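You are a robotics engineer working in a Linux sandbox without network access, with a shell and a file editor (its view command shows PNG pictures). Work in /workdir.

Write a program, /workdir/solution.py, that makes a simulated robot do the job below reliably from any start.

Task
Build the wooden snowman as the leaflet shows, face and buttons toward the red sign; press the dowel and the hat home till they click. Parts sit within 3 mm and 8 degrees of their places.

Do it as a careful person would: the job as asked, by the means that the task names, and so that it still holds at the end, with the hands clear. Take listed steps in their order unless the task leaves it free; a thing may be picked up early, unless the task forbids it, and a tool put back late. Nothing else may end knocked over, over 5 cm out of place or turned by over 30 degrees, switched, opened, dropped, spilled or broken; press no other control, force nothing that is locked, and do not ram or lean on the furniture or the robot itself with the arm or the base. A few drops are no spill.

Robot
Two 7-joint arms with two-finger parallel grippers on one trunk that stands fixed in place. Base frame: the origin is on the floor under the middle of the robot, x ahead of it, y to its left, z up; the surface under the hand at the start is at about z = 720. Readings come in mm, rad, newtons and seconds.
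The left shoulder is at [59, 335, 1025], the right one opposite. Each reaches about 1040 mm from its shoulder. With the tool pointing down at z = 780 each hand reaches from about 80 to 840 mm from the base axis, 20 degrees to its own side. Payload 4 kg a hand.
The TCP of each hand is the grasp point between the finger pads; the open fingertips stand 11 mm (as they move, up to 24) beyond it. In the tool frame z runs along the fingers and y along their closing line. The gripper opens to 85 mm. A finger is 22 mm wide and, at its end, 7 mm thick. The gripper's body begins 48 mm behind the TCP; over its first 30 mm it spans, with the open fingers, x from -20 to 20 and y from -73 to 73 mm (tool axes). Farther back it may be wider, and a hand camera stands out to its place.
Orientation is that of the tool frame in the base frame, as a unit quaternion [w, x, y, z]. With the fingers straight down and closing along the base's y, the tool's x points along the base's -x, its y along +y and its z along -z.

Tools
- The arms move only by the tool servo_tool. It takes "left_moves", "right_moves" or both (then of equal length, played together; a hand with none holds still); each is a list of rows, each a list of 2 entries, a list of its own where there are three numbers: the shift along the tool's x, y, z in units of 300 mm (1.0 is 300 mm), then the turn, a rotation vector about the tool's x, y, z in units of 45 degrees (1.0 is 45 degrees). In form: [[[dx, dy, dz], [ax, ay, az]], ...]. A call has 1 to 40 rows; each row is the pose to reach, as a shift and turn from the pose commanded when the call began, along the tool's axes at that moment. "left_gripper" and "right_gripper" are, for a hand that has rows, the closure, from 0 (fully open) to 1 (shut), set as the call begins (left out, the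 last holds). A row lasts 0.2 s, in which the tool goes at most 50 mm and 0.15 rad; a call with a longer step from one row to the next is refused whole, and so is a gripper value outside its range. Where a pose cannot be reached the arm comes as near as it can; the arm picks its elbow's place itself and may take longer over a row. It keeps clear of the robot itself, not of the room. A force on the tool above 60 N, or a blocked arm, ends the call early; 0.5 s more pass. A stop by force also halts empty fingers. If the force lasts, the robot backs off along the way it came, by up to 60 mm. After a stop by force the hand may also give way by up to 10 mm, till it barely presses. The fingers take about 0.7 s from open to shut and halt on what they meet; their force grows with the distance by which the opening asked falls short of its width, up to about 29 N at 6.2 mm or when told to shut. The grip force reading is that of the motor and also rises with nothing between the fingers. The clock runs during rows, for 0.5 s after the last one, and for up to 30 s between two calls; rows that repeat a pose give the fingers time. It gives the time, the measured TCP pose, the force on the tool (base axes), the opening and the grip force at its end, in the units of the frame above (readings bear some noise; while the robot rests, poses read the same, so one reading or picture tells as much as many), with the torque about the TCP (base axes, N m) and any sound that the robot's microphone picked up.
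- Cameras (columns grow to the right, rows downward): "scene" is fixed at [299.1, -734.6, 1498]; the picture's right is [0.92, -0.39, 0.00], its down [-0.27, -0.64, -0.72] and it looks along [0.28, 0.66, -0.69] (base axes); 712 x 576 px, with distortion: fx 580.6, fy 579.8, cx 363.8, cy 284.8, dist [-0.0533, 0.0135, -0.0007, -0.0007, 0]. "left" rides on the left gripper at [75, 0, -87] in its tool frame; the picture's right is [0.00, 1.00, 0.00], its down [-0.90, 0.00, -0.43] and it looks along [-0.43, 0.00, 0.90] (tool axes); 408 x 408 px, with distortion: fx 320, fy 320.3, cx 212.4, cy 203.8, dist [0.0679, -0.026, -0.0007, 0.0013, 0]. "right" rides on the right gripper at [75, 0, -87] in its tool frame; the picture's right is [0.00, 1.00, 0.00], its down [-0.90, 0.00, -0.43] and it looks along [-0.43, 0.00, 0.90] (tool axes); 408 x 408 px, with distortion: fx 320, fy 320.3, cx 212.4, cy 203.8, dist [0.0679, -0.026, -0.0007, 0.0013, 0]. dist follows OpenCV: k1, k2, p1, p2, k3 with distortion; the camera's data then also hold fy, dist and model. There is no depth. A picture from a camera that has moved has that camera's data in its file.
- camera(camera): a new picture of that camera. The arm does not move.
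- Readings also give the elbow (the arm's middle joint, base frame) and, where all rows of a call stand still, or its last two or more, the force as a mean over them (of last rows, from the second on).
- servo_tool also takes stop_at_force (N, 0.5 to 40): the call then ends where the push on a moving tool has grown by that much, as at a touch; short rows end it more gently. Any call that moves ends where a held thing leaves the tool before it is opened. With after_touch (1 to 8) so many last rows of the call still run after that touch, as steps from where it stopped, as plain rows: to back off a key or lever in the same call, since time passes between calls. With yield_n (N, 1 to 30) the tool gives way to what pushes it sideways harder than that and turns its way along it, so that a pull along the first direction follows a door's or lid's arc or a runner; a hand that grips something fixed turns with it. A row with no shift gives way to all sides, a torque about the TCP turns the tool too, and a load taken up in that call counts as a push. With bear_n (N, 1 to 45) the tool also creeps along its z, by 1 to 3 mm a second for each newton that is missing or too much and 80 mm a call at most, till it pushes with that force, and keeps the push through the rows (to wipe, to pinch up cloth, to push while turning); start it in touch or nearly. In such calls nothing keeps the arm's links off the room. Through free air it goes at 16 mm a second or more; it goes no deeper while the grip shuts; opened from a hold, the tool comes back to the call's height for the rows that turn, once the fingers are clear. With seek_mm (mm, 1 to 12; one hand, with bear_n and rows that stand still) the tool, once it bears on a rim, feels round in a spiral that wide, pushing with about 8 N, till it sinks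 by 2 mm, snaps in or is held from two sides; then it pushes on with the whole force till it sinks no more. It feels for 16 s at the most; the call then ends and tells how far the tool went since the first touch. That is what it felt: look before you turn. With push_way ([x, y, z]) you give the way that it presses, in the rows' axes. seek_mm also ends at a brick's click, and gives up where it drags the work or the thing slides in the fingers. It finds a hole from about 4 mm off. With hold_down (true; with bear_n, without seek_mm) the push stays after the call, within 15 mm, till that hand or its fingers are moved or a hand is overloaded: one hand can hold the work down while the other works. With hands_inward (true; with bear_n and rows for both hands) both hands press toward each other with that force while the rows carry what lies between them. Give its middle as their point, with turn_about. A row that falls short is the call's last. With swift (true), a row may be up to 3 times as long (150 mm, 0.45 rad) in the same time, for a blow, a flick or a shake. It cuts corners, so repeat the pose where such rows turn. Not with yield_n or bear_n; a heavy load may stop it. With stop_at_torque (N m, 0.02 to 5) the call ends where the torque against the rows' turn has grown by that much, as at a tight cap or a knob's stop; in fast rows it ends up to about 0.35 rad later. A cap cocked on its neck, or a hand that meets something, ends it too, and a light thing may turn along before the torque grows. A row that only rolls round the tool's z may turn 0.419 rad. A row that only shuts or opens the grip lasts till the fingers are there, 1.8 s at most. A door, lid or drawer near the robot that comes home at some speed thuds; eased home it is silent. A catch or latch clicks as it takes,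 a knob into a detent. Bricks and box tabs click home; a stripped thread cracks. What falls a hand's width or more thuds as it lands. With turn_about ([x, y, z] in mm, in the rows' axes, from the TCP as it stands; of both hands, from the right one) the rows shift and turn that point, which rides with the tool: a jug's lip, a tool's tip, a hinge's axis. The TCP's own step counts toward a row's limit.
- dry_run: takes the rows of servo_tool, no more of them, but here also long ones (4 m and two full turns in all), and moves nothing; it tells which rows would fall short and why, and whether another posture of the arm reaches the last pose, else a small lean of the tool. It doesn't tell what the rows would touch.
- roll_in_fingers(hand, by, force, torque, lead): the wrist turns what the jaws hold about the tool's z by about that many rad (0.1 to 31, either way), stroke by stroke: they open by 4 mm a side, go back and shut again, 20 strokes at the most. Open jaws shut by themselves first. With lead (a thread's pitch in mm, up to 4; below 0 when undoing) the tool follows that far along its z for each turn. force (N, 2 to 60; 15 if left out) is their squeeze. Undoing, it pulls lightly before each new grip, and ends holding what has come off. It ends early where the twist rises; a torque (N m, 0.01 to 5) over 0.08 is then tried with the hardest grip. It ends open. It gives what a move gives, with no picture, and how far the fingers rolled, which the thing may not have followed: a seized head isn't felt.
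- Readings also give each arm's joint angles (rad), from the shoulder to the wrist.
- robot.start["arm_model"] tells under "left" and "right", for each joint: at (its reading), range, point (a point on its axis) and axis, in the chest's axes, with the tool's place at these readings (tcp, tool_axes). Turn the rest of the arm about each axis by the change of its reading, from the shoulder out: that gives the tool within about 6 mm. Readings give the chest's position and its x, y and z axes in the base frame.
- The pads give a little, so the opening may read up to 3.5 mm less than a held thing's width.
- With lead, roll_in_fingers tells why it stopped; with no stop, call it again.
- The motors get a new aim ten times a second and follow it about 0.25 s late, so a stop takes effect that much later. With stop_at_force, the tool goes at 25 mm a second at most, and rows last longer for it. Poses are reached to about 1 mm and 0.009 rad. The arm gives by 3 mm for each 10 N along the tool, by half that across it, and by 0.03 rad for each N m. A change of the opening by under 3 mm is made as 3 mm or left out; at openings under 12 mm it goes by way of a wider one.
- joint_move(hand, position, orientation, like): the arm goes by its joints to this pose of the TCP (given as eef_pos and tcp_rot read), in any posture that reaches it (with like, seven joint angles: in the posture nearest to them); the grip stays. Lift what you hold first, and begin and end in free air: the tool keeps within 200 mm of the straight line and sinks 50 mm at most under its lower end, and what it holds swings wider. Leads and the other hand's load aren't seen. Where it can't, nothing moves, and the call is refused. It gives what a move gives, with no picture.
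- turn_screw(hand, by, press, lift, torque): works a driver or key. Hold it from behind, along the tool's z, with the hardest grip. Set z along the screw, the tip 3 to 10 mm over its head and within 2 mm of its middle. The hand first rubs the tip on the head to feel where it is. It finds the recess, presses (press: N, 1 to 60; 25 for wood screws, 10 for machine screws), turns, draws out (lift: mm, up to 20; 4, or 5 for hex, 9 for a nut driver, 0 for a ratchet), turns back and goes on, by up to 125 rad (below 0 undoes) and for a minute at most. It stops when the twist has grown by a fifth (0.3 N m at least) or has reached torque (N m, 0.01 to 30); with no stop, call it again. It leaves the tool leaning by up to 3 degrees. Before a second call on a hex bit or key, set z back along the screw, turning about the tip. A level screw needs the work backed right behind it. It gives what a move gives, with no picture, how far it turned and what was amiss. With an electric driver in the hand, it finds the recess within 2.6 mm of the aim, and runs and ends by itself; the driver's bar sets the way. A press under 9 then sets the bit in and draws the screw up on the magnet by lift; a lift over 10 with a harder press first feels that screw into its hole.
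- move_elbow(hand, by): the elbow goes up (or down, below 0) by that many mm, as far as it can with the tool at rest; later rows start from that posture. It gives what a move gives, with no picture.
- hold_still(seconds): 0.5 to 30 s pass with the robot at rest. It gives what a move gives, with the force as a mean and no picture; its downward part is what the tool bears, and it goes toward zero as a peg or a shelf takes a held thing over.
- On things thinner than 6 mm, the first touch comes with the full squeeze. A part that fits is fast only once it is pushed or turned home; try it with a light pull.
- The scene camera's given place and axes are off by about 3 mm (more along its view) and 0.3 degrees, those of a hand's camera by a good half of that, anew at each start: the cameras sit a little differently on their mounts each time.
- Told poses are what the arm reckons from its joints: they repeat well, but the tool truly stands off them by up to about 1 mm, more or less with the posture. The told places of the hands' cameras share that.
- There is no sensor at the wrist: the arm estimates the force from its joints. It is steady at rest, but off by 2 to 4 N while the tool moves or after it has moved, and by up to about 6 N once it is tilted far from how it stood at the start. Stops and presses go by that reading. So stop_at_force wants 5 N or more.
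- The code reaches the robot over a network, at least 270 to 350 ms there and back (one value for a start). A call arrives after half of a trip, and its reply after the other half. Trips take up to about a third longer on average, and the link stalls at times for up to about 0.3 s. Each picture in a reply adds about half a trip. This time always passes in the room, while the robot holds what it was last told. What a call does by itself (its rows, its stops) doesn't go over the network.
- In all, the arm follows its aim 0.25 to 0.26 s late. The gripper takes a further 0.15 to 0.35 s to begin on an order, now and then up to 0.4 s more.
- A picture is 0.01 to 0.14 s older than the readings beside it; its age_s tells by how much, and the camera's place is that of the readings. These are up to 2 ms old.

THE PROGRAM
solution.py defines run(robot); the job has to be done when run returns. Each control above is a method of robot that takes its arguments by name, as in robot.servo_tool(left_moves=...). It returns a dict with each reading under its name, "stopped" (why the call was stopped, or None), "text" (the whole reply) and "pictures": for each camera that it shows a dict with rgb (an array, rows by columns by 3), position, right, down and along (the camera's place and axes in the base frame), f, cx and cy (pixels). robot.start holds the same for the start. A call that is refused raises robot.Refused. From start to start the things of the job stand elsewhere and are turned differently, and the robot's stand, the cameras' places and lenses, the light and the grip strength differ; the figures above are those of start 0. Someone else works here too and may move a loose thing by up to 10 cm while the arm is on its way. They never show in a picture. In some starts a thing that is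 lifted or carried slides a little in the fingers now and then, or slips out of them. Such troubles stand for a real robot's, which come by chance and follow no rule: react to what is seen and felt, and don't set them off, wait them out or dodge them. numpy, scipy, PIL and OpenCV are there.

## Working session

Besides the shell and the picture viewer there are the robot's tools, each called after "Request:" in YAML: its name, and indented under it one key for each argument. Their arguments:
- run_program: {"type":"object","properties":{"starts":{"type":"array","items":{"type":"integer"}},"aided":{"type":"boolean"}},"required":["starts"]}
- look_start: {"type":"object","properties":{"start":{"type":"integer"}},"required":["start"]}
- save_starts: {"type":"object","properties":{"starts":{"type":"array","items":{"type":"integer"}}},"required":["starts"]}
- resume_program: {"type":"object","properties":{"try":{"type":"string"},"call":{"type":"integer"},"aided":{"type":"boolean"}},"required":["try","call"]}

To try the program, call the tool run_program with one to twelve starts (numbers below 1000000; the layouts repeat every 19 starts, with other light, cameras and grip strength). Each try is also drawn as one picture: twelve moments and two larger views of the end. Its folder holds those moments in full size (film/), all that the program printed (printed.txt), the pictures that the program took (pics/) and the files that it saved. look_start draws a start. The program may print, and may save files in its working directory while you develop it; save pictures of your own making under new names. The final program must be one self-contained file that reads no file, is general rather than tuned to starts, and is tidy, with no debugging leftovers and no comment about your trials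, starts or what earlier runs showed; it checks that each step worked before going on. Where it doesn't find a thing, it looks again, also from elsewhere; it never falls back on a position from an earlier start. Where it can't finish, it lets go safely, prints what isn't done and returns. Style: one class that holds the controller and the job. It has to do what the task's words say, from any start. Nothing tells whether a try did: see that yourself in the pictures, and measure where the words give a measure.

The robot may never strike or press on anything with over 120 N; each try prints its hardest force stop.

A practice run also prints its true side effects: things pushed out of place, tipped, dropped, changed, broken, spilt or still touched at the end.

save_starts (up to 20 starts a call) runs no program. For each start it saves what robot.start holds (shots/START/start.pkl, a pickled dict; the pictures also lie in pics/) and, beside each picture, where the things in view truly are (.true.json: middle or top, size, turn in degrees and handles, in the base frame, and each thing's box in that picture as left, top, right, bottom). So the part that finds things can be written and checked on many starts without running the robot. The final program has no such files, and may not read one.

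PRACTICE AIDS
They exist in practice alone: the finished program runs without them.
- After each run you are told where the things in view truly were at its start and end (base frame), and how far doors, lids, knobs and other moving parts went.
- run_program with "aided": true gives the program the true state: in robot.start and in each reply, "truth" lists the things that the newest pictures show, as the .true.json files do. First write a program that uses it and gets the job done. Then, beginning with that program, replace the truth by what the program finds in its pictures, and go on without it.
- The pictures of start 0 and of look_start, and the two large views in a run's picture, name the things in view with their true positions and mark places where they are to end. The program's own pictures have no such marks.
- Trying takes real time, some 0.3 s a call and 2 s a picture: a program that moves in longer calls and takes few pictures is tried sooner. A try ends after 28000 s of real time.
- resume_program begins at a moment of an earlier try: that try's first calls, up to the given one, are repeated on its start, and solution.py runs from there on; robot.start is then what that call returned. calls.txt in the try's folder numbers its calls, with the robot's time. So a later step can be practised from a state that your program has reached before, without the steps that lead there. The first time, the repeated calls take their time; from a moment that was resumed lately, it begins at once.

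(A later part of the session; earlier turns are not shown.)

```bash
cd /workdir && wc -l src/*.py && cat dev/build.sh && cat src/a_geometry.py src/b_parts.py
```

```text
  231 src/a_geometry.py
  181 src/b_parts.py
  388 src/c_vision.py
  244 src/e_motion.py
  203 src/f_look.py
  550 src/g_job.py
    4 src/z_run.py
 1801 total
#!/bin/bash
# build.sh            -> final program ; build.sh X.py -> dev program
cd /workdir
if [ -z "$1" ]; then cat src/*.py > solution.py; else cat $(ls src/*.py | grep -v z_run) dev/hook.py "$@" > solution.py; fi
python -c "import ast;ast.parse(open('solution.py').read())" && wc -l solution.py
"""Builds the wooden snowman of the leaflet with two arms and their hand cameras.

Lengths are in mm and angles in degrees, joint angles apart. A pose is a 4 x 4 matrix in the base frame.
Every part has its z along its bore or peg and goes home along its -z; its x is the snowman's front.
"""
import contextlib
import itertools
import math
from types import SimpleNamespace as Record

import cv2
import numpy as np
from scipy.spatial.transform import Rotation

HANDS = ('left', 'right')
OTHER = {'left': 'right', 'right': 'left'}
SIDE = {'left': 1, 'right': -1}
X, Y, Z = np.eye(3)


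# ---------------------------------------------------------------- poses

def pose(at=(0, 0, 0), axes=np.eye(3)):
    result = np.eye(4)
    result[:3, :3], result[:3, 3] = axes, at
    return result


def turn(vector):
    """The pose of a turn by a rotation vector."""
    return pose(axes=Rotation.from_rotvec(vector, degrees=True).as_matrix())


def turn_of(frame):
    return Rotation.from_matrix(frame[..., :3, :3]).as_rotvec(degrees=True)


def place(frame):
    return frame[..., :3, 3]


def inverse(frame):
    return pose(-frame[:3, :3].T @ place(frame), frame[:3, :3].T)


def carried(frame, points):
    """Points given in a frame, or in each of several, as seen from outside it."""
    return points @ np.swapaxes(frame[..., :3, :3], -1, -2) + place(frame)[..., None, :]


def moved(frame, by):
    return pose(by) @ frame


def turned(frame, vector, about=None):
    about = place(frame) if about is None else about
    return pose(about) @ turn(vector) @ pose(-about) @ frame


def norm(vector):
    return np.linalg.norm(vector, axis=-1)


def unit(vector):
    return vector / (norm(vector)[..., None] + 1e-12)


def wrapped(angle):
    return (angle + 180) % 360 - 180


def bearing(vector):
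    return math.degrees(math.atan2(vector[1], vector[0]))


def heading(azimuth, elevation=0):
    a, e = math.radians(azimuth), math.radians(elevation)
    return np.array([math.cos(a) * math.cos(e), math.sin(a) * math.cos(e), math.sin(e)])


def swing(start, end):
    """The rotation vector of the shortest turn from one direction to another."""
    axis = np.cross(start, end)
    return unit(axis) * math.degrees(math.atan2(norm(axis), start @ end))


def along(at, z_axis, x_near=X):
    """The pose at a point with this z axis and its x axis as near as can be to x_near."""
    z_axis = unit(np.asarray(z_axis, float))
    y_axis = np.cross(z_axis, x_near)
    y_axis = unit(y_axis if norm(y_axis) > 1e-6 else np.cross(z_axis, Y))
    return pose(at, np.column_stack([np.cross(y_axis, z_axis), y_axis, z_axis]))


def line(start, end, step, laps=0):
    """Tool poses on a straight way, in steps that one row can make, with so many added rolls about the fingers."""
    lean = swing(start[:3, 2], end[:3, 2])
    roll = turn_of(inverse(turned(start, lean)) @ end)[2] + 360 * laps
    shift = place(end) - place(start)
    count = max(1, math.ceil(norm(shift) / step), math.ceil(math.hypot(norm(lean), roll) / min(8, 1 + step / 3)))
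    return [moved(turned(start, lean * k), shift * k) @ turn(Z * roll * k) for k in np.arange(1, count + 1) / count]


def viewpoint(target, distance, axes, rise=8):
    """The tool pose with these axes whose camera has a point so far off, so many degrees over the picture's middle."""
    ray = turn(Y * rise)[:3, :3] @ CAMERA_WAY
    return pose(target - axes @ (CAMERA_AT + ray * distance), axes)


DOWN = turn(Y * 180)


def tool(at, azimuth=0, tilt=0, roll=0):
    """A tool pose whose fingers lean toward an azimuth; its camera is below at roll 0 and on top at 180."""
    return pose(at) @ turn(Z * azimuth) @ turn(Y * -tilt) @ DOWN @ turn(Z * roll)


# ---------------------------------------------------------------- arm and gripper

FULL_OPENING = 85.0
CAMERA_AT = np.array([75.0, 0, -87])
CAMERA_WAY = unit(np.array([-0.43, 0, 0.903]))
EASY_JOINTS = np.array([-0.3, 0.55, -0.65, 1.45, 0.35, 1.33, 0])


def arm_of(model, chest):
    axes = unit(np.array(model['axis']) @ chest[:3, :3].T)
    cross = np.array([np.cross(np.eye(3), axis) for axis in axes])
    at_tool = chest @ pose(model['tcp'], Rotation.from_matrix(np.array(model['tool_axes']).T).as_matrix())
    return Record(zero=np.array(model['at']), limits=np.array(model['range']), axes=axes, cross=cross,
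                  points=carried(chest, np.array(model['point'])), tool=at_tool)


def forward(arm, joints):
    """The tool's pose, and a point on each joint's axis with its direction, for one posture or many."""
    batch = joints.shape[:-1]
    rotation, offset = np.broadcast_to(np.eye(3), batch + (3, 3)), np.zeros(batch + (3,))
    points, axes = np.empty(batch + (7, 3)), np.empty(batch + (7, 3))
    for i in range(7):
        points[..., i, :] = rotation @ arm.points[i] + offset
        axes[..., i, :] = rotation @ arm.axes[i]
        angle = (joints[..., i] - arm.zero[i])[..., None, None]
        cross = arm.cross[i]
        rotation = rotation @ (np.eye(3) + np.sin(angle) * cross + (1 - np.cos(angle)) * (cross @ cross))
        offset = points[..., i, :] - rotation @ arm.points[i]
    frame = np.zeros(batch + (4, 4))
    frame[..., :3, :3], frame[..., :3, 3], frame[..., 3, 3] = rotation, offset, 1
    return frame @ arm.tool, points, axes


def jacobian(frame, points, axes, length):
    levers = np.cross(axes, place(frame)[..., None, :] - points) / length
    return np.swapaxes(np.concatenate([levers, axes], -1), -1, -2)


def joint_step(arm, joints, goal, pull=0.0):
    """The least change of the joints toward a pose, drawn toward an easy posture by pull; and the miss."""
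    frame, points, axes = forward(arm, joints)
    rotation = goal[..., :3, :3] @ np.swapaxes(frame[..., :3, :3], -1, -2)
    miss = np.concatenate([(place(goal) - place(frame)) / 300, np.radians(turn_of(rotation))], -1)
    jac = jacobian(frame, points, axes, 300)
    flipped = np.swapaxes(jac, -1, -2)
    solver = flipped @ np.linalg.inv(jac @ flipped + 1e-4 * np.eye(6))
    drift = (pull * (EASY_JOINTS - joints) * [1, 1, 1, 1, 0.2, 1, 0])[..., None]
    change = (solver @ (miss[..., None] - jac @ drift) + drift)[..., 0]
    return change * np.minimum(1, 0.3 / (abs(change).max(-1, keepdims=True) + 1e-9)), norm(miss)


def joint_room(arm, joints):
    """How far the nearest joint is from its limit, the straight elbow counting as one."""
    room = np.minimum(joints - arm.limits[:, 0], arm.limits[:, 1] - joints).min(-1)
    return np.minimum(room, joints[..., 3] - 0.3)


def cramp(room):
    """The cost of working with so little room for the joints."""
    return 200 * np.maximum(0.4 - room, 0)


def postures(arm, goals):
    """An easy posture for each of the tool poses, and the room that its joints have (below 0: out of reach)."""
    goals = np.array(goals)
    joints = np.tile(EASY_JOINTS, (len(goals), 1))
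    for _ in range(12):
        frame = forward(arm, joints)[0]
        roll = turn_of(np.swapaxes(frame[:, :3, :3], 1, 2) @ goals[:, :3, :3])[:, 2]
        joints[:, 6] += np.radians(roll) * np.sign(arm.axes[6] @ arm.tool[:3, 2])
        joints += joint_step(arm, joints, goals)[0]
    for pull in [0.25] * 25 + [0] * 5:
        change, miss = joint_step(arm, joints, goals, pull)
        joints += change
    joints = np.radians(wrapped(np.degrees(joints)))
    return joints, np.where(miss < 2e-3, joint_room(arm, joints), -1)


def followed(arm, joints, path):
    """The postures by which the servo follows a path, or None where it cannot."""
    result = []
    for goal in path:
        for _ in range(3):
            change, miss = joint_step(arm, joints, goal)
            joints = joints + change
        if miss > 5e-3 or joint_room(arm, joints) < 0.03:
            return None
        result.append(joints)
    return np.array(result)


def fingertip(opening):
    """How far the fingertips stand beyond the TCP."""
    return math.sqrt(57.5 ** 2 - (opening / 2 - 5.7) ** 2) - 32.8


def gripper_balls(opening):
    """Balls (x, y, z, radius) in the tool frame that cover the fingers, the gripper, its camera and the wrist."""
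    tip, half = fingertip(opening), opening / 2
    balls = [(0, 0, -69, 20), (0, 0, -110, 42), (0, 0, -150, 46), (-45, 0, -115, 16), (75, 0, -87, 22),
             (55, 0, -108, 16), (0, 0, -200, 46), (0, 0, -250, 46), (0, 0, -305, 52)]
    for side in (1, -1):
        balls += [(x, side * (half + 3.5), tip - back, 3.5) for x in (-7.5, 0, 7.5) for back in (3.5, 14, 25)]
        balls += [(0, side * (half + 13), tip - 44, 14), (0, side * (half / 2 + 26), -42, 18),
                  (0, side * (50 + half / 10), -62, 20), (0, side * 25, -69, 20), (45, side * 22, -162, 27)]
    return np.array(balls)


def arm_balls(arm, joints, in_tool):
    """The balls that cover the hand, with what it holds, and the forearm in each posture."""
    frame, points, _ = forward(arm, joints)
    share = np.linspace(0.15, 1, 6)[:, None]
    forearm = points[..., 5:6, :] * (1 - share) + points[..., 3:4, :] * share
    return np.concatenate([carried(frame, in_tool[:, :3]), forearm], -2), np.r_[in_tool[:, 3], [52] * len(share)]


# ---------------------------------------------------------------- the kit's parts

RING = np.array([heading(a) for a in np.arange(0, 360, 7.5)])
TABLE, BOARD, LEAFLET_SLANT = 720.0, 726.0, 26.0
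ARM_ELEVATION, TAILS = 25.0, -145.0
SIGN_AT = pose((44, 0, 17))


def lathe(*profile):
    """Points of a convex body of revolution with these (z, radius) rings."""
    return np.concatenate([RING * radius + Z * z for z, radius in profile])


def rod(radius, start, end, chamfer):
    return lathe((start, radius - chamfer), (start + chamfer, radius), (end - chamfer, radius),
                 (end, radius - chamfer))


def box(frame, *half):
    return carried(frame, np.array(list(itertools.product((-1, 1), repeat=3))) * half)


def mark(at, normal, radius):
    """A round dark place on a surface: a hole or a dot of paint."""
    return Record(frame=along(at, normal), radius=radius)


def dot(ball_radius, azimuth, elevation, radius):
    way = heading(azimuth, elevation)
    return mark(way * math.sqrt(ball_radius ** 2 - radius ** 2), way, radius)


def bore(half, radius):
    return [mark(Z * half, Z, radius), mark(-Z * half, -Z, radius)]


def shape(colour, radius, half, solids, marks=(), **traits):
    """A part's model. girth bounds it about its axis; raised is its middle's height on its rest; a soft part is
    held at a width, a round one may sit at any turn about its axis, and a reversible one either way up."""
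    usual = dict(girth=radius, width=2 * radius, raised=None, soft=False, round=False, reversible=False,
                 shown=(-math.inf, math.inf))
    return Record(colour=colour, radius=radius, half=half, solids=solids, marks=marks, **{**usual, **traits})


def ball(radius, half, dots):
    rings = [(z, math.sqrt(radius ** 2 - z ** 2)) for z in half * np.sin(np.linspace(-1, 1, 17)) / math.sin(1)]
    return shape('white', radius, half, [lathe(*rings)], bore(half, 5.65) + [dot(radius, *spot) for spot in dots],
                 round=not dots, reversible=not dots)


def twig():
    branches = [carried(along(Z * 19, (0, side * 10.5, 8)), rod(1.9, 0, 13.2, 0.4)) for side in (1, -1)]
    return shape('brown', 3.25, 32, [rod(3.25, -32.3, 31.3, 0.8)] + branches, girth=11, raised=16)


def scarf():
    ring = lathe(*[(4 * math.sin(a), 20 * math.cos(a)) for a in np.linspace(-1.3, 1.3, 11)])
    tails = [box(turn(Z * (TAILS + a)) @ pose(X * 22), 8, 3.5, 2) for a in (13, -13)]
    return shape('red', 20, 4, [ring] + tails, bore(4, 5.5), soft=True, width=36.5)


def cut(part, low, high):
    """The stretch of a part that shows between two places on its axis."""
    solids = [np.clip(solid, (-math.inf, -math.inf, low), (math.inf, math.inf, high)) for solid in part.solids]
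    return Record(**{**vars(part), 'solids': solids, 'shown': (low + 0.1, high - 0.1)})


def squashed(part, way, width):
    """A soft part as it looks when it is squeezed to a width along a direction of its own."""
    squeeze = pose(axes=np.eye(3) + (width / (2 * part.radius) - 1) * np.outer(way, way))
    return Record(**{**vars(part), 'solids': [carried(squeeze, solid) for solid in part.solids],
                     'marks': [Record(frame=squeeze @ spot.frame, radius=spot.radius) for spot in part.marks]})


PARTS = {
    'stand': shape('wood', 52, 10, [lathe((10, 50.5))], [mark(Z * 10, Z, 5.2)]),
    'sign': shape('red', 7, 7, [box(pose(), 1.5, 24, 7)], girth=24),
    'dowel': shape('wood', 4.85, 78, [rod(4.85, -78, 78, 1)], round=True, reversible=True),
    'large ball': ball(28, 23, []),
    'buttoned ball': ball(23, 19, [(90, ARM_ELEVATION, 3.7), (-90, ARM_ELEVATION, 3.7),
                                   (0, 24, 2.5), (0, 0, 2.5), (0, -24, 2.5)]),
    'scarf': scarf(),
    'head': ball(19, 16, [(0, 0, 3.5), (24, 25, 2.0), (-24, 25, 2.0), (37, -20, 1.3), (-37, -20, 1.3),
                          (19, -32, 1.3), (-19, -32, 1.3), (0, -35, 1.3)]),
    'brim': shape('dark', 23, 2.5, [rod(23, -2.5, 2.5, 0.5)], bore(2.5, 6), raised=11.5, round=True, reversible=True),
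    'crown': shape('dark', 14.8, 13, [rod(14.5, -13, 13, 1), rod(14.8, -13, -6, 0.2)], round=True),
    'nose': shape('orange', 5.5, 20, [lathe((-8.3, 5.5), (4.5, 5.5), (20.5, 1.5)), rod(3.2, -19.4, -7, 0.8)], raised=16),
    'left twig': twig(),
    'right twig': twig(),
}
STANDING_DOWEL, DOWEL_TOP = cut(PARTS['dowel'], -48, 80), cut(PARTS['dowel'], 58, 80)

# The leaflet's steps: the height of each stacked part over the stand's middle, and for each plugged part its host,
# the direction of its socket and how far its middle lies from the host's.
STACKED = {'dowel': 74, 'large ball': 33, 'buttoned ball': 75, 'scarf': 98, 'head': 118, 'brim': 136.5, 'crown': 152}
PLUGGED = {'nose': ('head', heading(0), 27), 'left twig': ('buttoned ball', heading(-90, ARM_ELEVATION), 40),
           'right twig': ('buttoned ball', heading(90, ARM_ELEVATION), 40)}
STEPS = [*STACKED, *PLUGGED]
HOSTS = {**dict.fromkeys(STACKED, 'dowel'), 'dowel': 'stand', **{name: entry[0] for name, entry in PLUGGED.items()}}
PRESSED, FACING, TWIGS = ('dowel', 'crown'), ('buttoned ball', 'scarf', 'head'), ('left twig', 'right twig')
SOCKET_DEPTH = 13.0

# What the kit's parts rest on at first, as upright cylinders on the board: radius and height.
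RESTS = {'dowel': (12.5, 30), 'brim': (18, 9), 'nose': (19, 16), 'left twig': (27, 16), 'right twig': (27, 16)}


def distance_from(part, frame, points):
    """How far points lie outside the cylinder, or the ball, that holds a part."""
    local = (points - place(frame)) @ frame[:3, :3]
    gap = np.hypot(np.maximum(norm(local[..., :2]) - part.girth, 0), np.maximum(abs(local[..., 2]) - part.half, 0))
    return np.maximum(gap, norm(local) - part.radius) if part.colour == 'white' else gap


def balls_of(part, frame):
    """Balls (x, y, z, radius) that cover a part."""
    size = min(part.girth, part.half)
    centres = RING[::6] * (part.girth - size) if part.girth > part.half else \
        np.outer(np.linspace(-1, 1, 9) * (part.half - size), Z)
    return np.column_stack([carried(frame, centres), np.full(len(centres), size)])


def solids_of(part, frame):
    return [carried(frame, solid) for solid in part.solids]


def underside(part, frame):
    """The height of a part's lowest point."""
    return min(solid[:, 2].min() for solid in solids_of(part, frame))


def restings(name):
    """The ways in which a part may rest over the origin, the usual one first: (model, poses)."""
    part = PARTS[name]
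    standing = [pose(Z * (BOARD + part.half))]

    def lying(height, yaws):
        return [along(Z * (BOARD + height), heading(yaw), Z) for yaw in yaws]
    if name in PLUGGED:
        return [(part, lying(height, range(0, 360, 10))) for height in (part.raised, part.radius)]
    return {'dowel': [(STANDING_DOWEL, standing), (part, lying(part.radius, range(0, 180, 4)))],
            'scarf': [(part, [standing[0] @ turn(Z * yaw) for yaw in range(0, 360, 15)])],
            'brim': [(part, [pose(Z * (BOARD + PARTS['brim'].raised))]), (part, standing)],
            'crown': [(part, standing), (part, lying(part.radius, range(0, 180, 15)))]}.get(name, [(part, standing)])


def righted(name, frame):
    """Of the poses in which a part looks the same, the one whose z, or for a plugged part whose x, is most up."""
    if name == 'nose' or name in ('dowel', 'crown') and abs(frame[2, 2]) < 0.5:
        return along(place(frame), frame[:3, 2], Z)
    if name in PLUGGED:
        return frame if frame[2, 0] > 0 else frame @ turn(Z * 180)
    if frame[2, 2] < 0 and (PARTS[name].reversible or name == 'scarf'):
        return frame @ turn(heading(TAILS) * 180)
    return frame


def holds(name, on_rest):
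    """The ways to take a part: (pose of the fingertips' middle in its frame, how far short of it they may stay, cost).

    A plugged part is taken with a corner of the fingertips between the posts of its rest. The nose shoots out of
    a grip on its cone, so it goes into the head only from the board, where the pads can lie flat on its thick end."""
    def by_corner(at, below, tilt, roll, azimuth=0):
        return along((-below, 0, at), X, -Z) @ tool((0, 0, 0), azimuth, tilt, roll) @ pose(X * (11 if roll else -11))
    if name == 'nose':
        flat = [] if on_rest else [(by_corner(19.5, 4.5, tilt, 0), 1.5, 5 - tilt) for tilt in (0, 5)]
        return flat + [(by_corner(-6, 4.5, 45, roll, azimuth), 1.5, 20) for roll in (0, 180) for azimuth in (0, 180)]
    if name in TWIGS:
        return [(by_corner(6.3 - 3.5 * math.tan(math.radians(tilt)), 3.5, tilt, 180), 2.5, abs(tilt - 62))
                for tilt in (57, 62, 66)] + [(by_corner(4, 3.5, 0, roll), 2.5, 20) for roll in (0, 180)]
    azimuths, aside = range(0, 360, 15), 5 if name in ('scarf', 'brim') else 0
    ways = [(0, tilt, 10) for tilt in range(0, 181, 15)]
    if name == 'scarf':
        azimuths = [TAILS + a + b for a in (0, 180) for b in range(-30, 31, 10)]
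        ways = [(0, tilt, 10) for tilt in (0, 5, 10, 15)]
    elif name == 'dowel':
        ways = [(66, tilt, 10) for tilt in (0, 15, 30)] + [(-20, 60, 16), (-20, 75, 13), (-20, 90, 10)]
    return [(tool(Z * at, azimuth, tilt, roll) @ pose((np.sign(tilt) * (aside if roll else -aside), 0, 12)), spare,
             0.3 * min(tilt, 180 - tilt) + 10 * (roll == 0))
            for azimuth in azimuths for at, tilt, spare in ways for roll in (180, 0)]
```

```bash
cd /workdir && cat src/c_vision.py
```

```text
# ---------------------------------------------------------------- seeing

MOUNT = pose(CAMERA_AT, np.column_stack([Y, np.cross(CAMERA_WAY, Y), CAMERA_WAY]))
BOARD_BLUE = np.array([71.0, 102.0, 141.5])
ALL_WAYS = [Z, -Z] + [heading(k * 137.508, math.degrees(math.asin(k / 450 - 1))) for k in np.arange(900) + 0.5]
FLOOR_PLAN = np.stack(np.broadcast_arrays(np.arange(300, 1000, 3.0), np.arange(-700, 700, 3.0)[:, None], 0), -1)


def project(view, points):
    local = (points - place(view.camera)) @ view.camera[:3, :3]
    x, y = np.moveaxis(local[..., :2] / np.maximum(local[..., 2:], 1), -1, 0)
    k1, k2, p1, p2, k3 = view.dist
    r = np.minimum(x * x + y * y, 2)
    radial = 1 + r * (k1 + r * (k2 + r * k3))
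    bent = np.stack([x * radial + 2 * p1 * x * y + p2 * (r + 2 * x * x),
                     y * radial + p1 * (r + 2 * y * y) + 2 * p2 * x * y], -1)
    return bent * view.focal + view.centre


def rays(view, pixels):
    ideal = (np.asarray(pixels, float).reshape(-1, 1, 2) - view.centre) / view.focal
    flat = cv2.undistortPoints(ideal, np.eye(3), view.dist).reshape(-1, 2)
    return unit(np.column_stack([flat, np.ones(len(flat))]) @ view.camera[:3, :3].T)


def on_level(view, pixels, height):
    """Where the rays through some pixels meet a level plane."""
    ways, eye = rays(view, pixels), place(view.camera)
    return eye + ways * ((height - eye[2]) / np.minimum(ways[:, 2:], -1e-3))


def sample(image, pixels):
    grid = pixels.astype(np.float32).reshape(len(pixels), -1, 2)
    return cv2.remap(image, grid, None, cv2.INTER_LINEAR).reshape(pixels.shape[:-1] + image.shape[2:])


def covered(view, solids, grow):
    """A view in which what these solids hide is marked as unseen."""
    free = view.free.copy()
    for solid in solids:
        if ((solid - place(view.camera)) @ view.camera[:3, 2]).min() > 5:
            hull = cv2.convexHull(project(view, solid).round().astype(np.int32))
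            cv2.fillConvexPoly(free, hull, 0)
            cv2.polylines(free, [hull], True, 0, 2 * grow)
    return Record(**{**vars(view), 'free': free})


def finger_solids(opening):
    tip, half = fingertip(opening), opening / 2
    return [solid for side in (1, -1) for solid in (
        box(pose((0, side * (half + 3.7), tip - 19)), 11.2, 3.9, 19.2),
        box(pose((0, side * (half + 14), tip - 48)), 14, 14, 16))]


def balance(rgb, gains):
    """Gains that give the project board its own blue; the ones so far where too little of it shows.

    Without any so far, the board is taken to be what is bluest."""
    colours = cv2.resize(rgb, (102, 102), interpolation=cv2.INTER_AREA).reshape(-1, 3).astype(float)
    so_far = colours * (1 if gains is None else gains)
    blueness = so_far[:, 2] / (so_far[:, 0] + 8)
    blue = colours[blueness > (0.85 * np.percentile(blueness, 92) if gains is None else 1.45)]
    if len(blue) < 0.08 * len(colours):
        return gains
    return BOARD_BLUE / np.median(blue[blue.sum(1) >= np.median(blue.sum(1))], axis=0)


def make_view(picture, hand, at_tool, mount, opening, gains):
    view = Record(hand=hand, tool=at_tool, camera=at_tool @ mount, dist=np.array(picture['dist'], float),
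                  focal=np.array([picture['f'], picture['fy']]), centre=np.array([picture['cx'], picture['cy']]),
                  image=(picture['rgb'] * gains).astype(np.float32), maps={})
    view.free = np.pad(np.ones(np.array(view.image.shape[:2]) - 6, np.float32), 3)
    return covered(view, [carried(at_tool, solid) for solid in finger_solids(opening)], 4)


def ramp(values, none, full):
    return np.clip((values - none) / (full - none), 0, 1)


def likeness(view, colour):
    """How much each pixel has a colour, from 0 to 1."""
    if not view.maps:
        r, g, b = np.moveaxis(cv2.GaussianBlur(view.image, (0, 0), 0.7), -1, 0)
        light = (r + g + b) / 3
        warm, rosy, sallow = np.array([r - b, r - g, g - b]) / (3 * light + 30)
        plain = ramp(abs(warm + 0.015), 0.09, 0.06)
        view.maps.update({
            'light': light,
            'white': plain * ramp(light, 85, 125),
            'paper': plain * ramp(light, 60, 80),
            'dark': ramp(light, 90, 72) * ramp(abs(warm + 0.02), 0.13, 0.09),
            'red': ramp(rosy, 0.08, 0.16) * ramp(sallow, 0.085, 0.055),
            'orange': ramp(warm, 0.1, 0.2) * ramp(rosy, 0.08, 0.13) * ramp(sallow, 0.03, 0.07),
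            'brown': ramp(rosy, -0.01, 0.04) * ramp(rosy, 0.22, 0.17) * ramp(light, 130, 105),
            'wood': ramp(warm, -0.02, 0.07) * ramp(light, 60, 90) * ramp(rosy, 0.14, 0.1),
            'green': ramp(-rosy, 0.04, 0.1) * ramp(sallow, 0.0, 0.05),
            'blue': ramp(-warm, 0.1, 0.16)})
    return view.maps[colour]


def outline(part, frame, view):
    """Points of a part that lie on its outline or on a mark's rim in a view, with their normals there."""
    points, normals, kinds = [], [], []
    hulls = []
    for solid in part.solids:
        pixels = project(view, carried(frame, solid)).astype(np.float32)
        order = cv2.convexHull(pixels, returnPoints=False)[:, 0]
        hulls.append((solid[np.r_[order, order[0]]], pixels[np.r_[order, order[0]]]))
    for corners, pixels in hulls:
        run = np.r_[0, np.cumsum(norm(np.diff(pixels, axis=0)) + 1e-6)]
        stops = np.arange(0, run[-1], max(2.0, run[-1] / 240))
        edge = np.searchsorted(run, stops, 'right') - 1
        share = ((stops - run[edge]) / np.diff(run)[edge])[:, None]
        way = pixels[edge + 1] - pixels[edge]
        there = pixels[edge] + way * share
        on_part = corners[edge] * (1 - share) + corners[edge + 1] * share
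        keep = (on_part[:, 2] > part.shown[0]) & (on_part[:, 2] < part.shown[1])
        for _, other in hulls:
            if other is not pixels:
                keep &= [cv2.pointPolygonTest(other, (float(u), float(v)), True) < -1.5 for u, v in there]
        points.append(on_part[keep])
        normals.append(unit(way[:, ::-1] * [1, -1])[keep])
        kinds.append(np.zeros(keep.sum()))
    for spot in part.marks:
        where = frame @ spot.frame
        if where[:3, 2] @ unit(place(view.camera) - place(where)) > 0.3:
            rim = carried(spot.frame, RING[::max(1, round(5 / spot.radius))] * spot.radius)
            pixels = project(view, carried(frame, rim))
            way = np.roll(pixels, 1, 0) - np.roll(pixels, -1, 0)
            points.append(rim)
            normals.append(unit(way[:, ::-1] * [1, -1]))
            kinds.append(np.ones(len(rim)))
    return np.concatenate(points), np.concatenate(normals), np.concatenate(kinds) > 0


def edges(part, frame, view, reach):
    """The picture's edges within some pixels of the part's outline."""
    points, normals, is_mark = outline(part, frame, view)
    pixels = project(view, carried(frame, points))
    seen = sample(view.free, pixels) > 0.99
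    points, normals, is_mark, pixels = points[seen], normals[seen], is_mark[seen], pixels[seen]
    if not len(points):
        return Record(view=view, points=points, normals=normals, is_mark=is_mark, pixels=pixels, tried=0)
    steps = np.arange(-reach - 1.5, reach + 1.6, 0.5)
    lines = pixels[:, None] + normals[:, None] * steps[:, None]
    sideways = normals[:, None, ::-1] * [0.8, -0.8]
    colours = sum(sample(view.image, lines + sideways * k) for k in (-1, 0, 1)) / 3
    change = colours[:, 4:] - colours[:, :-4]
    strength = np.where(is_mark[:, None], np.maximum(change.sum(-1), 0) / math.sqrt(3), norm(change))
    offsets = steps[2:-2]
    peaks = (strength[:, 1:-1] >= strength[:, :-2]) & (strength[:, 1:-1] > strength[:, 2:])
    merit = peaks * np.sqrt(strength[:, 1:-1]) * np.exp(-0.5 * (offsets[1:-1] / reach) ** 2)
    own = sample(likeness(view, part.colour), lines)
    merit *= 0.25 + np.where(is_mark[:, None], 0, np.maximum(own[:, :-6] - own[:, 6:], 0))
    best, rows = merit.argmax(1) + 1, np.arange(len(points))
    before, top, after = (strength[rows, best + k] for k in (-1, 0, 1))
    offset = offsets[best] + 0.25 * (after - before) / np.maximum(2 * top - before - after, 1e-3)
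    good = (merit.max(1) > 0) & (top > 9)
    return Record(view=view, points=points[good], normals=normals[good], is_mark=is_mark[good],
                  pixels=(pixels + normals * offset[:, None])[good], tried=len(points))


def misses(found, frame):
    """By how many pixels the edges lie outside the outline of a part at this pose."""
    return ((found.pixels - project(found.view, carried(frame, found.points))) * found.normals).sum(-1)


def nudged(frame, change, axes):
    return moved(turned(frame, axes @ change[3:6]), axes @ change[:3])


def solve(residuals, spread, start, scale):
    """Robust least squares; each unknown is expected at zero within its spread."""
    values = np.array(start, float)
    free = np.flatnonzero(spread)
    for _ in range(3):
        now = residuals(values)
        slopes = np.column_stack([(residuals(values + 0.01 * np.eye(len(values))[i]) - now) / 0.01 for i in free])
        weighted = slopes.T / (1 + (now / scale) ** 2) ** 2
        prior = 1 / spread[free] ** 2
        values[free] -= np.linalg.solve(weighted @ slopes + np.diag(prior), weighted @ now + prior * values[free])
    return values


def fit(part, frame, views, spread, axes=np.eye(3), reaches=(9, 6, 4, 2.5, 1.5)):
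    """The pose near a guess at which a part's outline meets the edges, and the share of the outline that does.

    spread tells how far the guess may be off: three shifts and three turns, along the given axes."""
    spread, change = np.r_[spread, 0.5, 0.6], np.zeros(8)
    for reach in reaches:
        found = [edges(part, nudged(frame, change, axes), view, reach) for view in views]
        if sum(len(f.points) for f in found) < 12:
            return frame, 0.0

        def residuals(values):
            trial = nudged(frame, values, axes)
            return np.concatenate([misses(f, trial) - np.where(f.is_mark, values[7], values[6]) for f in found])
        weight = min(1, 40 * len(views) / sum(len(f.points) for f in found))
        change = solve(residuals, spread * math.sqrt(weight), change, reach * 0.7)
    return nudged(frame, change, axes), (abs(residuals(change)) < 1).sum() / sum(f.tried for f in found)


def window(image, corner, size):
    """A cut of an image that is zero beyond its border."""
    return cv2.warpAffine(image, np.float32([[1, 0, -corner[0]], [0, 1, -corner[1]]]), tuple(int(n) for n in size))


def match(part, frame, view, reach, level=True):
    """Slides a part's silhouette by up to so many pixels to where its colour lies inside and not around it.

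    Gives how well it fits there (None where too little of it shows) and the pose, shifted on its level or
    else across the line of sight."""
    eye = place(view.camera)
    solids = solids_of(part, frame)[:1 if part.colour == 'orange' else None]
    if min(((solid - eye) @ view.camera[:3, 2]).min() for solid in solids) < 30:
        return None, frame
    pixels = [project(view, solid) for solid in solids]
    band = max(3, round(4 * view.focal[0] / norm(place(frame) - eye)))
    corner = np.floor(np.concatenate(pixels).min(0)) - band - 2
    size = (np.concatenate(pixels).max(0) - corner + band + 3).astype(int)
    inside = np.zeros(size[::-1], np.float32)
    for hull in pixels:
        cv2.fillConvexPoly(inside, cv2.convexHull(((hull - corner) * 16).astype(np.int32)), 1, shift=4)
    around = cv2.dilate(inside, cv2.getStructuringElement(cv2.MORPH_ELLIPSE, (2 * band + 1,) * 2)) - inside
    free = window(view.free, corner - reach, size + 2 * reach)
    colour = window(likeness(view, part.colour), corner - reach, size + 2 * reach) * free
    seen = [cv2.matchTemplate(free, kernel, cv2.TM_CCORR) for kernel in (inside, around)]
    within, without = (cv2.matchTemplate(colour, kernel, cv2.TM_CCORR) / (area + 1)
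                       for kernel, area in zip((inside, around), seen))
    shown = np.minimum(seen[0] / inside.sum(), seen[1] / around.sum() * 1.3)
    scores = (within - without) * ramp(shown, 0.1, 0.5)
    row, column = np.unravel_index(scores.argmax(), scores.shape)
    if shown[row, column] < 0.3:
        return None, frame
    pixel = project(view, place(frame)) + [column - reach, row - reach]
    at = on_level(view, pixel, place(frame)[2]) if level else eye + rays(view, pixel) * norm(place(frame) - eye)
    return float(scores[row, column]), pose(at[0], frame[:3, :3])


def patches(part, view, height, count=6):
    """The places on a level where a view shows a patch of a part's colour and breadth."""
    depth = (place(view.camera)[2] - height) / max(0.5, -view.camera[2, 2])
    breadth = max(3.0, 2 * part.radius * view.focal[0] / depth)
    colour = likeness(view, part.colour) * view.free
    stands_out = cv2.GaussianBlur(colour, (0, 0), breadth / 4) - 1.3 * cv2.GaussianBlur(colour, (0, 0), breadth * 0.8)
    spacing = int(min(max(breadth, part.half * view.focal[0] / depth), 40)) | 1
    rows, columns = np.nonzero((stands_out >= cv2.dilate(stands_out, np.ones((spacing, spacing)))) & (stands_out > 0.04))
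    order = np.argsort(-stands_out[rows, columns])[:count]
    return on_level(view, np.column_stack([columns, rows])[order], height) if len(order) else []


def agreement(part, frame, views):
    """How well some views agree that a part lies at this pose."""
    scores = [score for score, _ in (match(part, frame, view, 2) for view in views) if score is not None]
    return (sum(scores) + max(scores)) / (len(scores) + 1) if scores else 0.0


def sightings(part, attitudes, views):
    """Where a part may lie in one of its attitudes: (score, pose), the likeliest first."""
    found = []
    for view in views:
        for at in patches(part, view, np.mean([place(frame)[2] for frame in attitudes])):
            reach = int(0.7 * max(part.half, part.radius) * view.focal[0] / norm(at - place(view.camera)))
            pixel = project(view, at)
            tries = [match(part, pose(on_level(view, pixel, place(frame)[2])[0], frame[:3, :3]), view, reach)
                     for frame in attitudes]
            score, frame = max(tries, key=lambda entry: entry[0] or 0)
            if (score or 0) > 0.3:
                frame = match(part, frame, view, 6)[1]
                found.append((agreement(part, frame, views), frame))
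    kept = []
    for score, frame in sorted(found, key=lambda entry: -entry[0]):
        if all(norm((place(frame) - place(other))[:2]) > 20 for _, other in kept):
            kept.append((score, frame))
    return kept


def mark_scores(part, frames, views):
    """For each pose of a ball, how much of its holes and dots falls on dark places of the pictures."""
    scores = np.zeros(len(frames))
    for view in views:
        eye, light = place(view.camera), likeness(view, 'light')
        scale = view.focal[0] / norm(place(frames[0]) - eye)
        kernel = cv2.getStructuringElement(cv2.MORPH_ELLIPSE, (int(14 * scale) | 1,) * 2)
        dark = cv2.GaussianBlur(1 - light / (cv2.morphologyEx(light, cv2.MORPH_CLOSE, kernel) + 1), (0, 0), 0.4 * scale)
        evidence = (np.minimum(dark, 0.6) - 0.15) * view.free
        for spot in part.marks:
            points = carried(frames @ spot.frame, np.vstack([np.zeros(3), RING[::12] * 0.55 * spot.radius]))
            facing = ((frames[:, :3, :3] @ spot.frame[:3, 2]) * unit(eye - points[:, 0])).sum(-1)
            scores += sample(evidence, project(view, points)).mean(-1) * ramp(facing, 0.12, 0.45) * min(spot.radius, 3.5)
    return scores


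def likeliest_turn(part, frame, views, ways):
    """The pose of a ball, its bore along one of these ways, that its marks tell; and its lead over all others.

    Where they tell nothing, it is the one most like the given pose."""
    axes = np.array([along(place(frame), way) for way in ways])
    bores = mark_scores(Record(marks=part.marks[:2]), axes, views) + 99 * (abs(axes[:, 2, 2]) > 0.9999)
    axes = axes[np.argsort(-bores)[:26]]
    frames = (axes[:, None] @ np.array([turn(Z * yaw) for yaw in range(0, 360, 360 if part.round else 4)])).reshape(-1, 4, 4)
    scores = mark_scores(part, frames, views) + 0.4 * (abs(frames[:, 2, 2]) > 0.999)
    scores -= norm(turn_of(inverse(frame) @ frames)) / 600
    best = frames[scores.argmax()]
    alike = abs(frames[:, :3, 2] @ best[:3, 2]) > 0.9 if part.round else norm(turn_of(inverse(best) @ frames)) < 25
    return best, scores.max() - scores[~alike].max(initial=0 if len(ways) > 2 else -9)


def banded(frame, views):
    """The crown's pose with the green band at its lower end."""
    def green(end):
        band = carried(frame, RING * PARTS['crown'].radius + Z * end * 10)
        outward = RING @ frame[:3, :3].T
        return sum((sample(likeness(view, 'green') * view.free, project(view, band))
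                    * ((outward * unit(place(view.camera) - band)).sum(-1) > 0.2)).sum() for view in views)
    return frame if green(-1) >= green(1) else frame @ turn(X * 180)


def crossing(points, views):
    """The point nearest to the lines of sight through one point for each view."""
    across = [np.eye(3) - np.outer(way, way) for way in (unit(p - place(view.camera)) for p, view in zip(points, views))]
    weights = np.array(across) + 1e-3 * np.eye(3)
    return np.linalg.solve(weights.sum(0), sum(weight @ point for weight, point in zip(weights, points)))


def recognised(part, guesses, views, spread, reach=30):
    """The best fit of a part that sets out from some guesses at its pose: (pose, share of its outline seen)."""
    tries = []
    for guess in guesses:
        found = [(view, *match(part, guess, view, reach)) for view in views]
        found = [(view, score, place(frame)) for view, score, frame in found if score is not None]
        if found:
            seen, scores, points = zip(*found)
            tries.append((np.mean(scores), pose(crossing(points, seen), guess[:3, :3])))
    starts = [frame for score, frame in sorted(tries, key=lambda entry: -entry[0])[:3] if score > 0.3]
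    if len(guesses) == 1:
        starts += guesses
    return max([fit(part, frame, views, spread) for frame in starts], key=lambda entry: entry[1], default=(guesses[0], 0))


def fitted_mount(views, stands):
    """The camera's mount, and the stand's place, at which the stand lies alike in all views."""
    found = [edges(PARTS['stand'], stand, view, 1.5) for view, stand in zip(views, stands)]
    middle = pose((*place(np.mean(stands, 0))[:2], BOARD + PARTS['stand'].half))

    def residuals(values):
        result = []
        for f, stand in zip(found, stands):
            f.view.camera = f.view.tool @ MOUNT @ nudged(pose(), values, np.eye(3))
            gaps = misses(f, pose(place(middle) + values[6:9], stand[:3, :3])) - np.where(f.is_mark, values[10], values[9])
            result.append(gaps * np.where(f.is_mark, 0.25, 0.15))
        return np.concatenate(result)
    values = solve(residuals, np.array([1.6, 1.6, 2.5, 0.17, 0.17, 0.17, 9, 9, 0.2, 0.3, 0.6]), np.zeros(11), 10)
    return MOUNT @ nudged(pose(), values, np.eye(3)), place(middle) + values[6:9]


def from_above(views, colour, height):
    """Where on the floor plan the views show a colour at this height."""
    pixels = [project(view, FLOOR_PLAN + Z * height) for view in views]
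    shown = sum(sample(likeness(view, colour) * view.free, at) for view, at in zip(views, pixels))
    return (shown > 0.5 * sum(sample(view.free, at) for view, at in zip(views, pixels)) + 0.1).astype(np.uint8)


def board_in(views):
    """The corners of the project board, or None if it is unseen."""
    blue = cv2.morphologyEx(from_above(views, 'blue', BOARD), cv2.MORPH_OPEN, np.ones((9, 9)))
    points = FLOOR_PLAN[blue > 0][:, :2].astype(np.float32)
    return cv2.boxPoints(cv2.minAreaRect(points)) if len(points) > 1000 else None


def leaflet_in(views):
    """The pose of the leaflet's sheet: at the middle of its foot, x into it, z up along it. None if unseen."""
    xs, ys = FLOOR_PLAN[0, :, 0], FLOOR_PLAN[:, 0, 1]
    paper = cv2.morphologyEx(from_above(views, 'paper', TABLE) * (xs > 500), cv2.MORPH_OPEN, np.ones((4, 4)))
    count, labels, stats, _ = cv2.connectedComponentsWithStats(cv2.dilate(paper, np.ones((21, 1))))
    if count < 2 or stats[1:, cv2.CC_STAT_HEIGHT].max() < 80:
        return None
    sheet = (labels == 1 + stats[1:, cv2.CC_STAT_HEIGHT].argmax()) & (paper > 0)
    y, x = ys[sheet.any(1)], xs[sheet.argmax(1)][sheet.any(1)]
    slants = np.radians(np.arange(-20, 20.1, 0.5))
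    depths = x - np.tan(slants)[:, None] * y
    votes = (abs(depths[:, :, None] - depths[:, None]) < 4).sum(-1)
    best, anchor = np.unravel_index(votes.argmax(), votes.shape)
    middle = np.mean(np.percentile(y[abs(depths[best] - depths[best, anchor]) < 6], [1, 99]))
    foot = (depths[best, anchor] + math.tan(slants[best]) * middle - 4, middle, TABLE)
    return pose(foot) @ turn(Z * -math.degrees(slants[best])) @ turn(Y * LEAFLET_SLANT)
```

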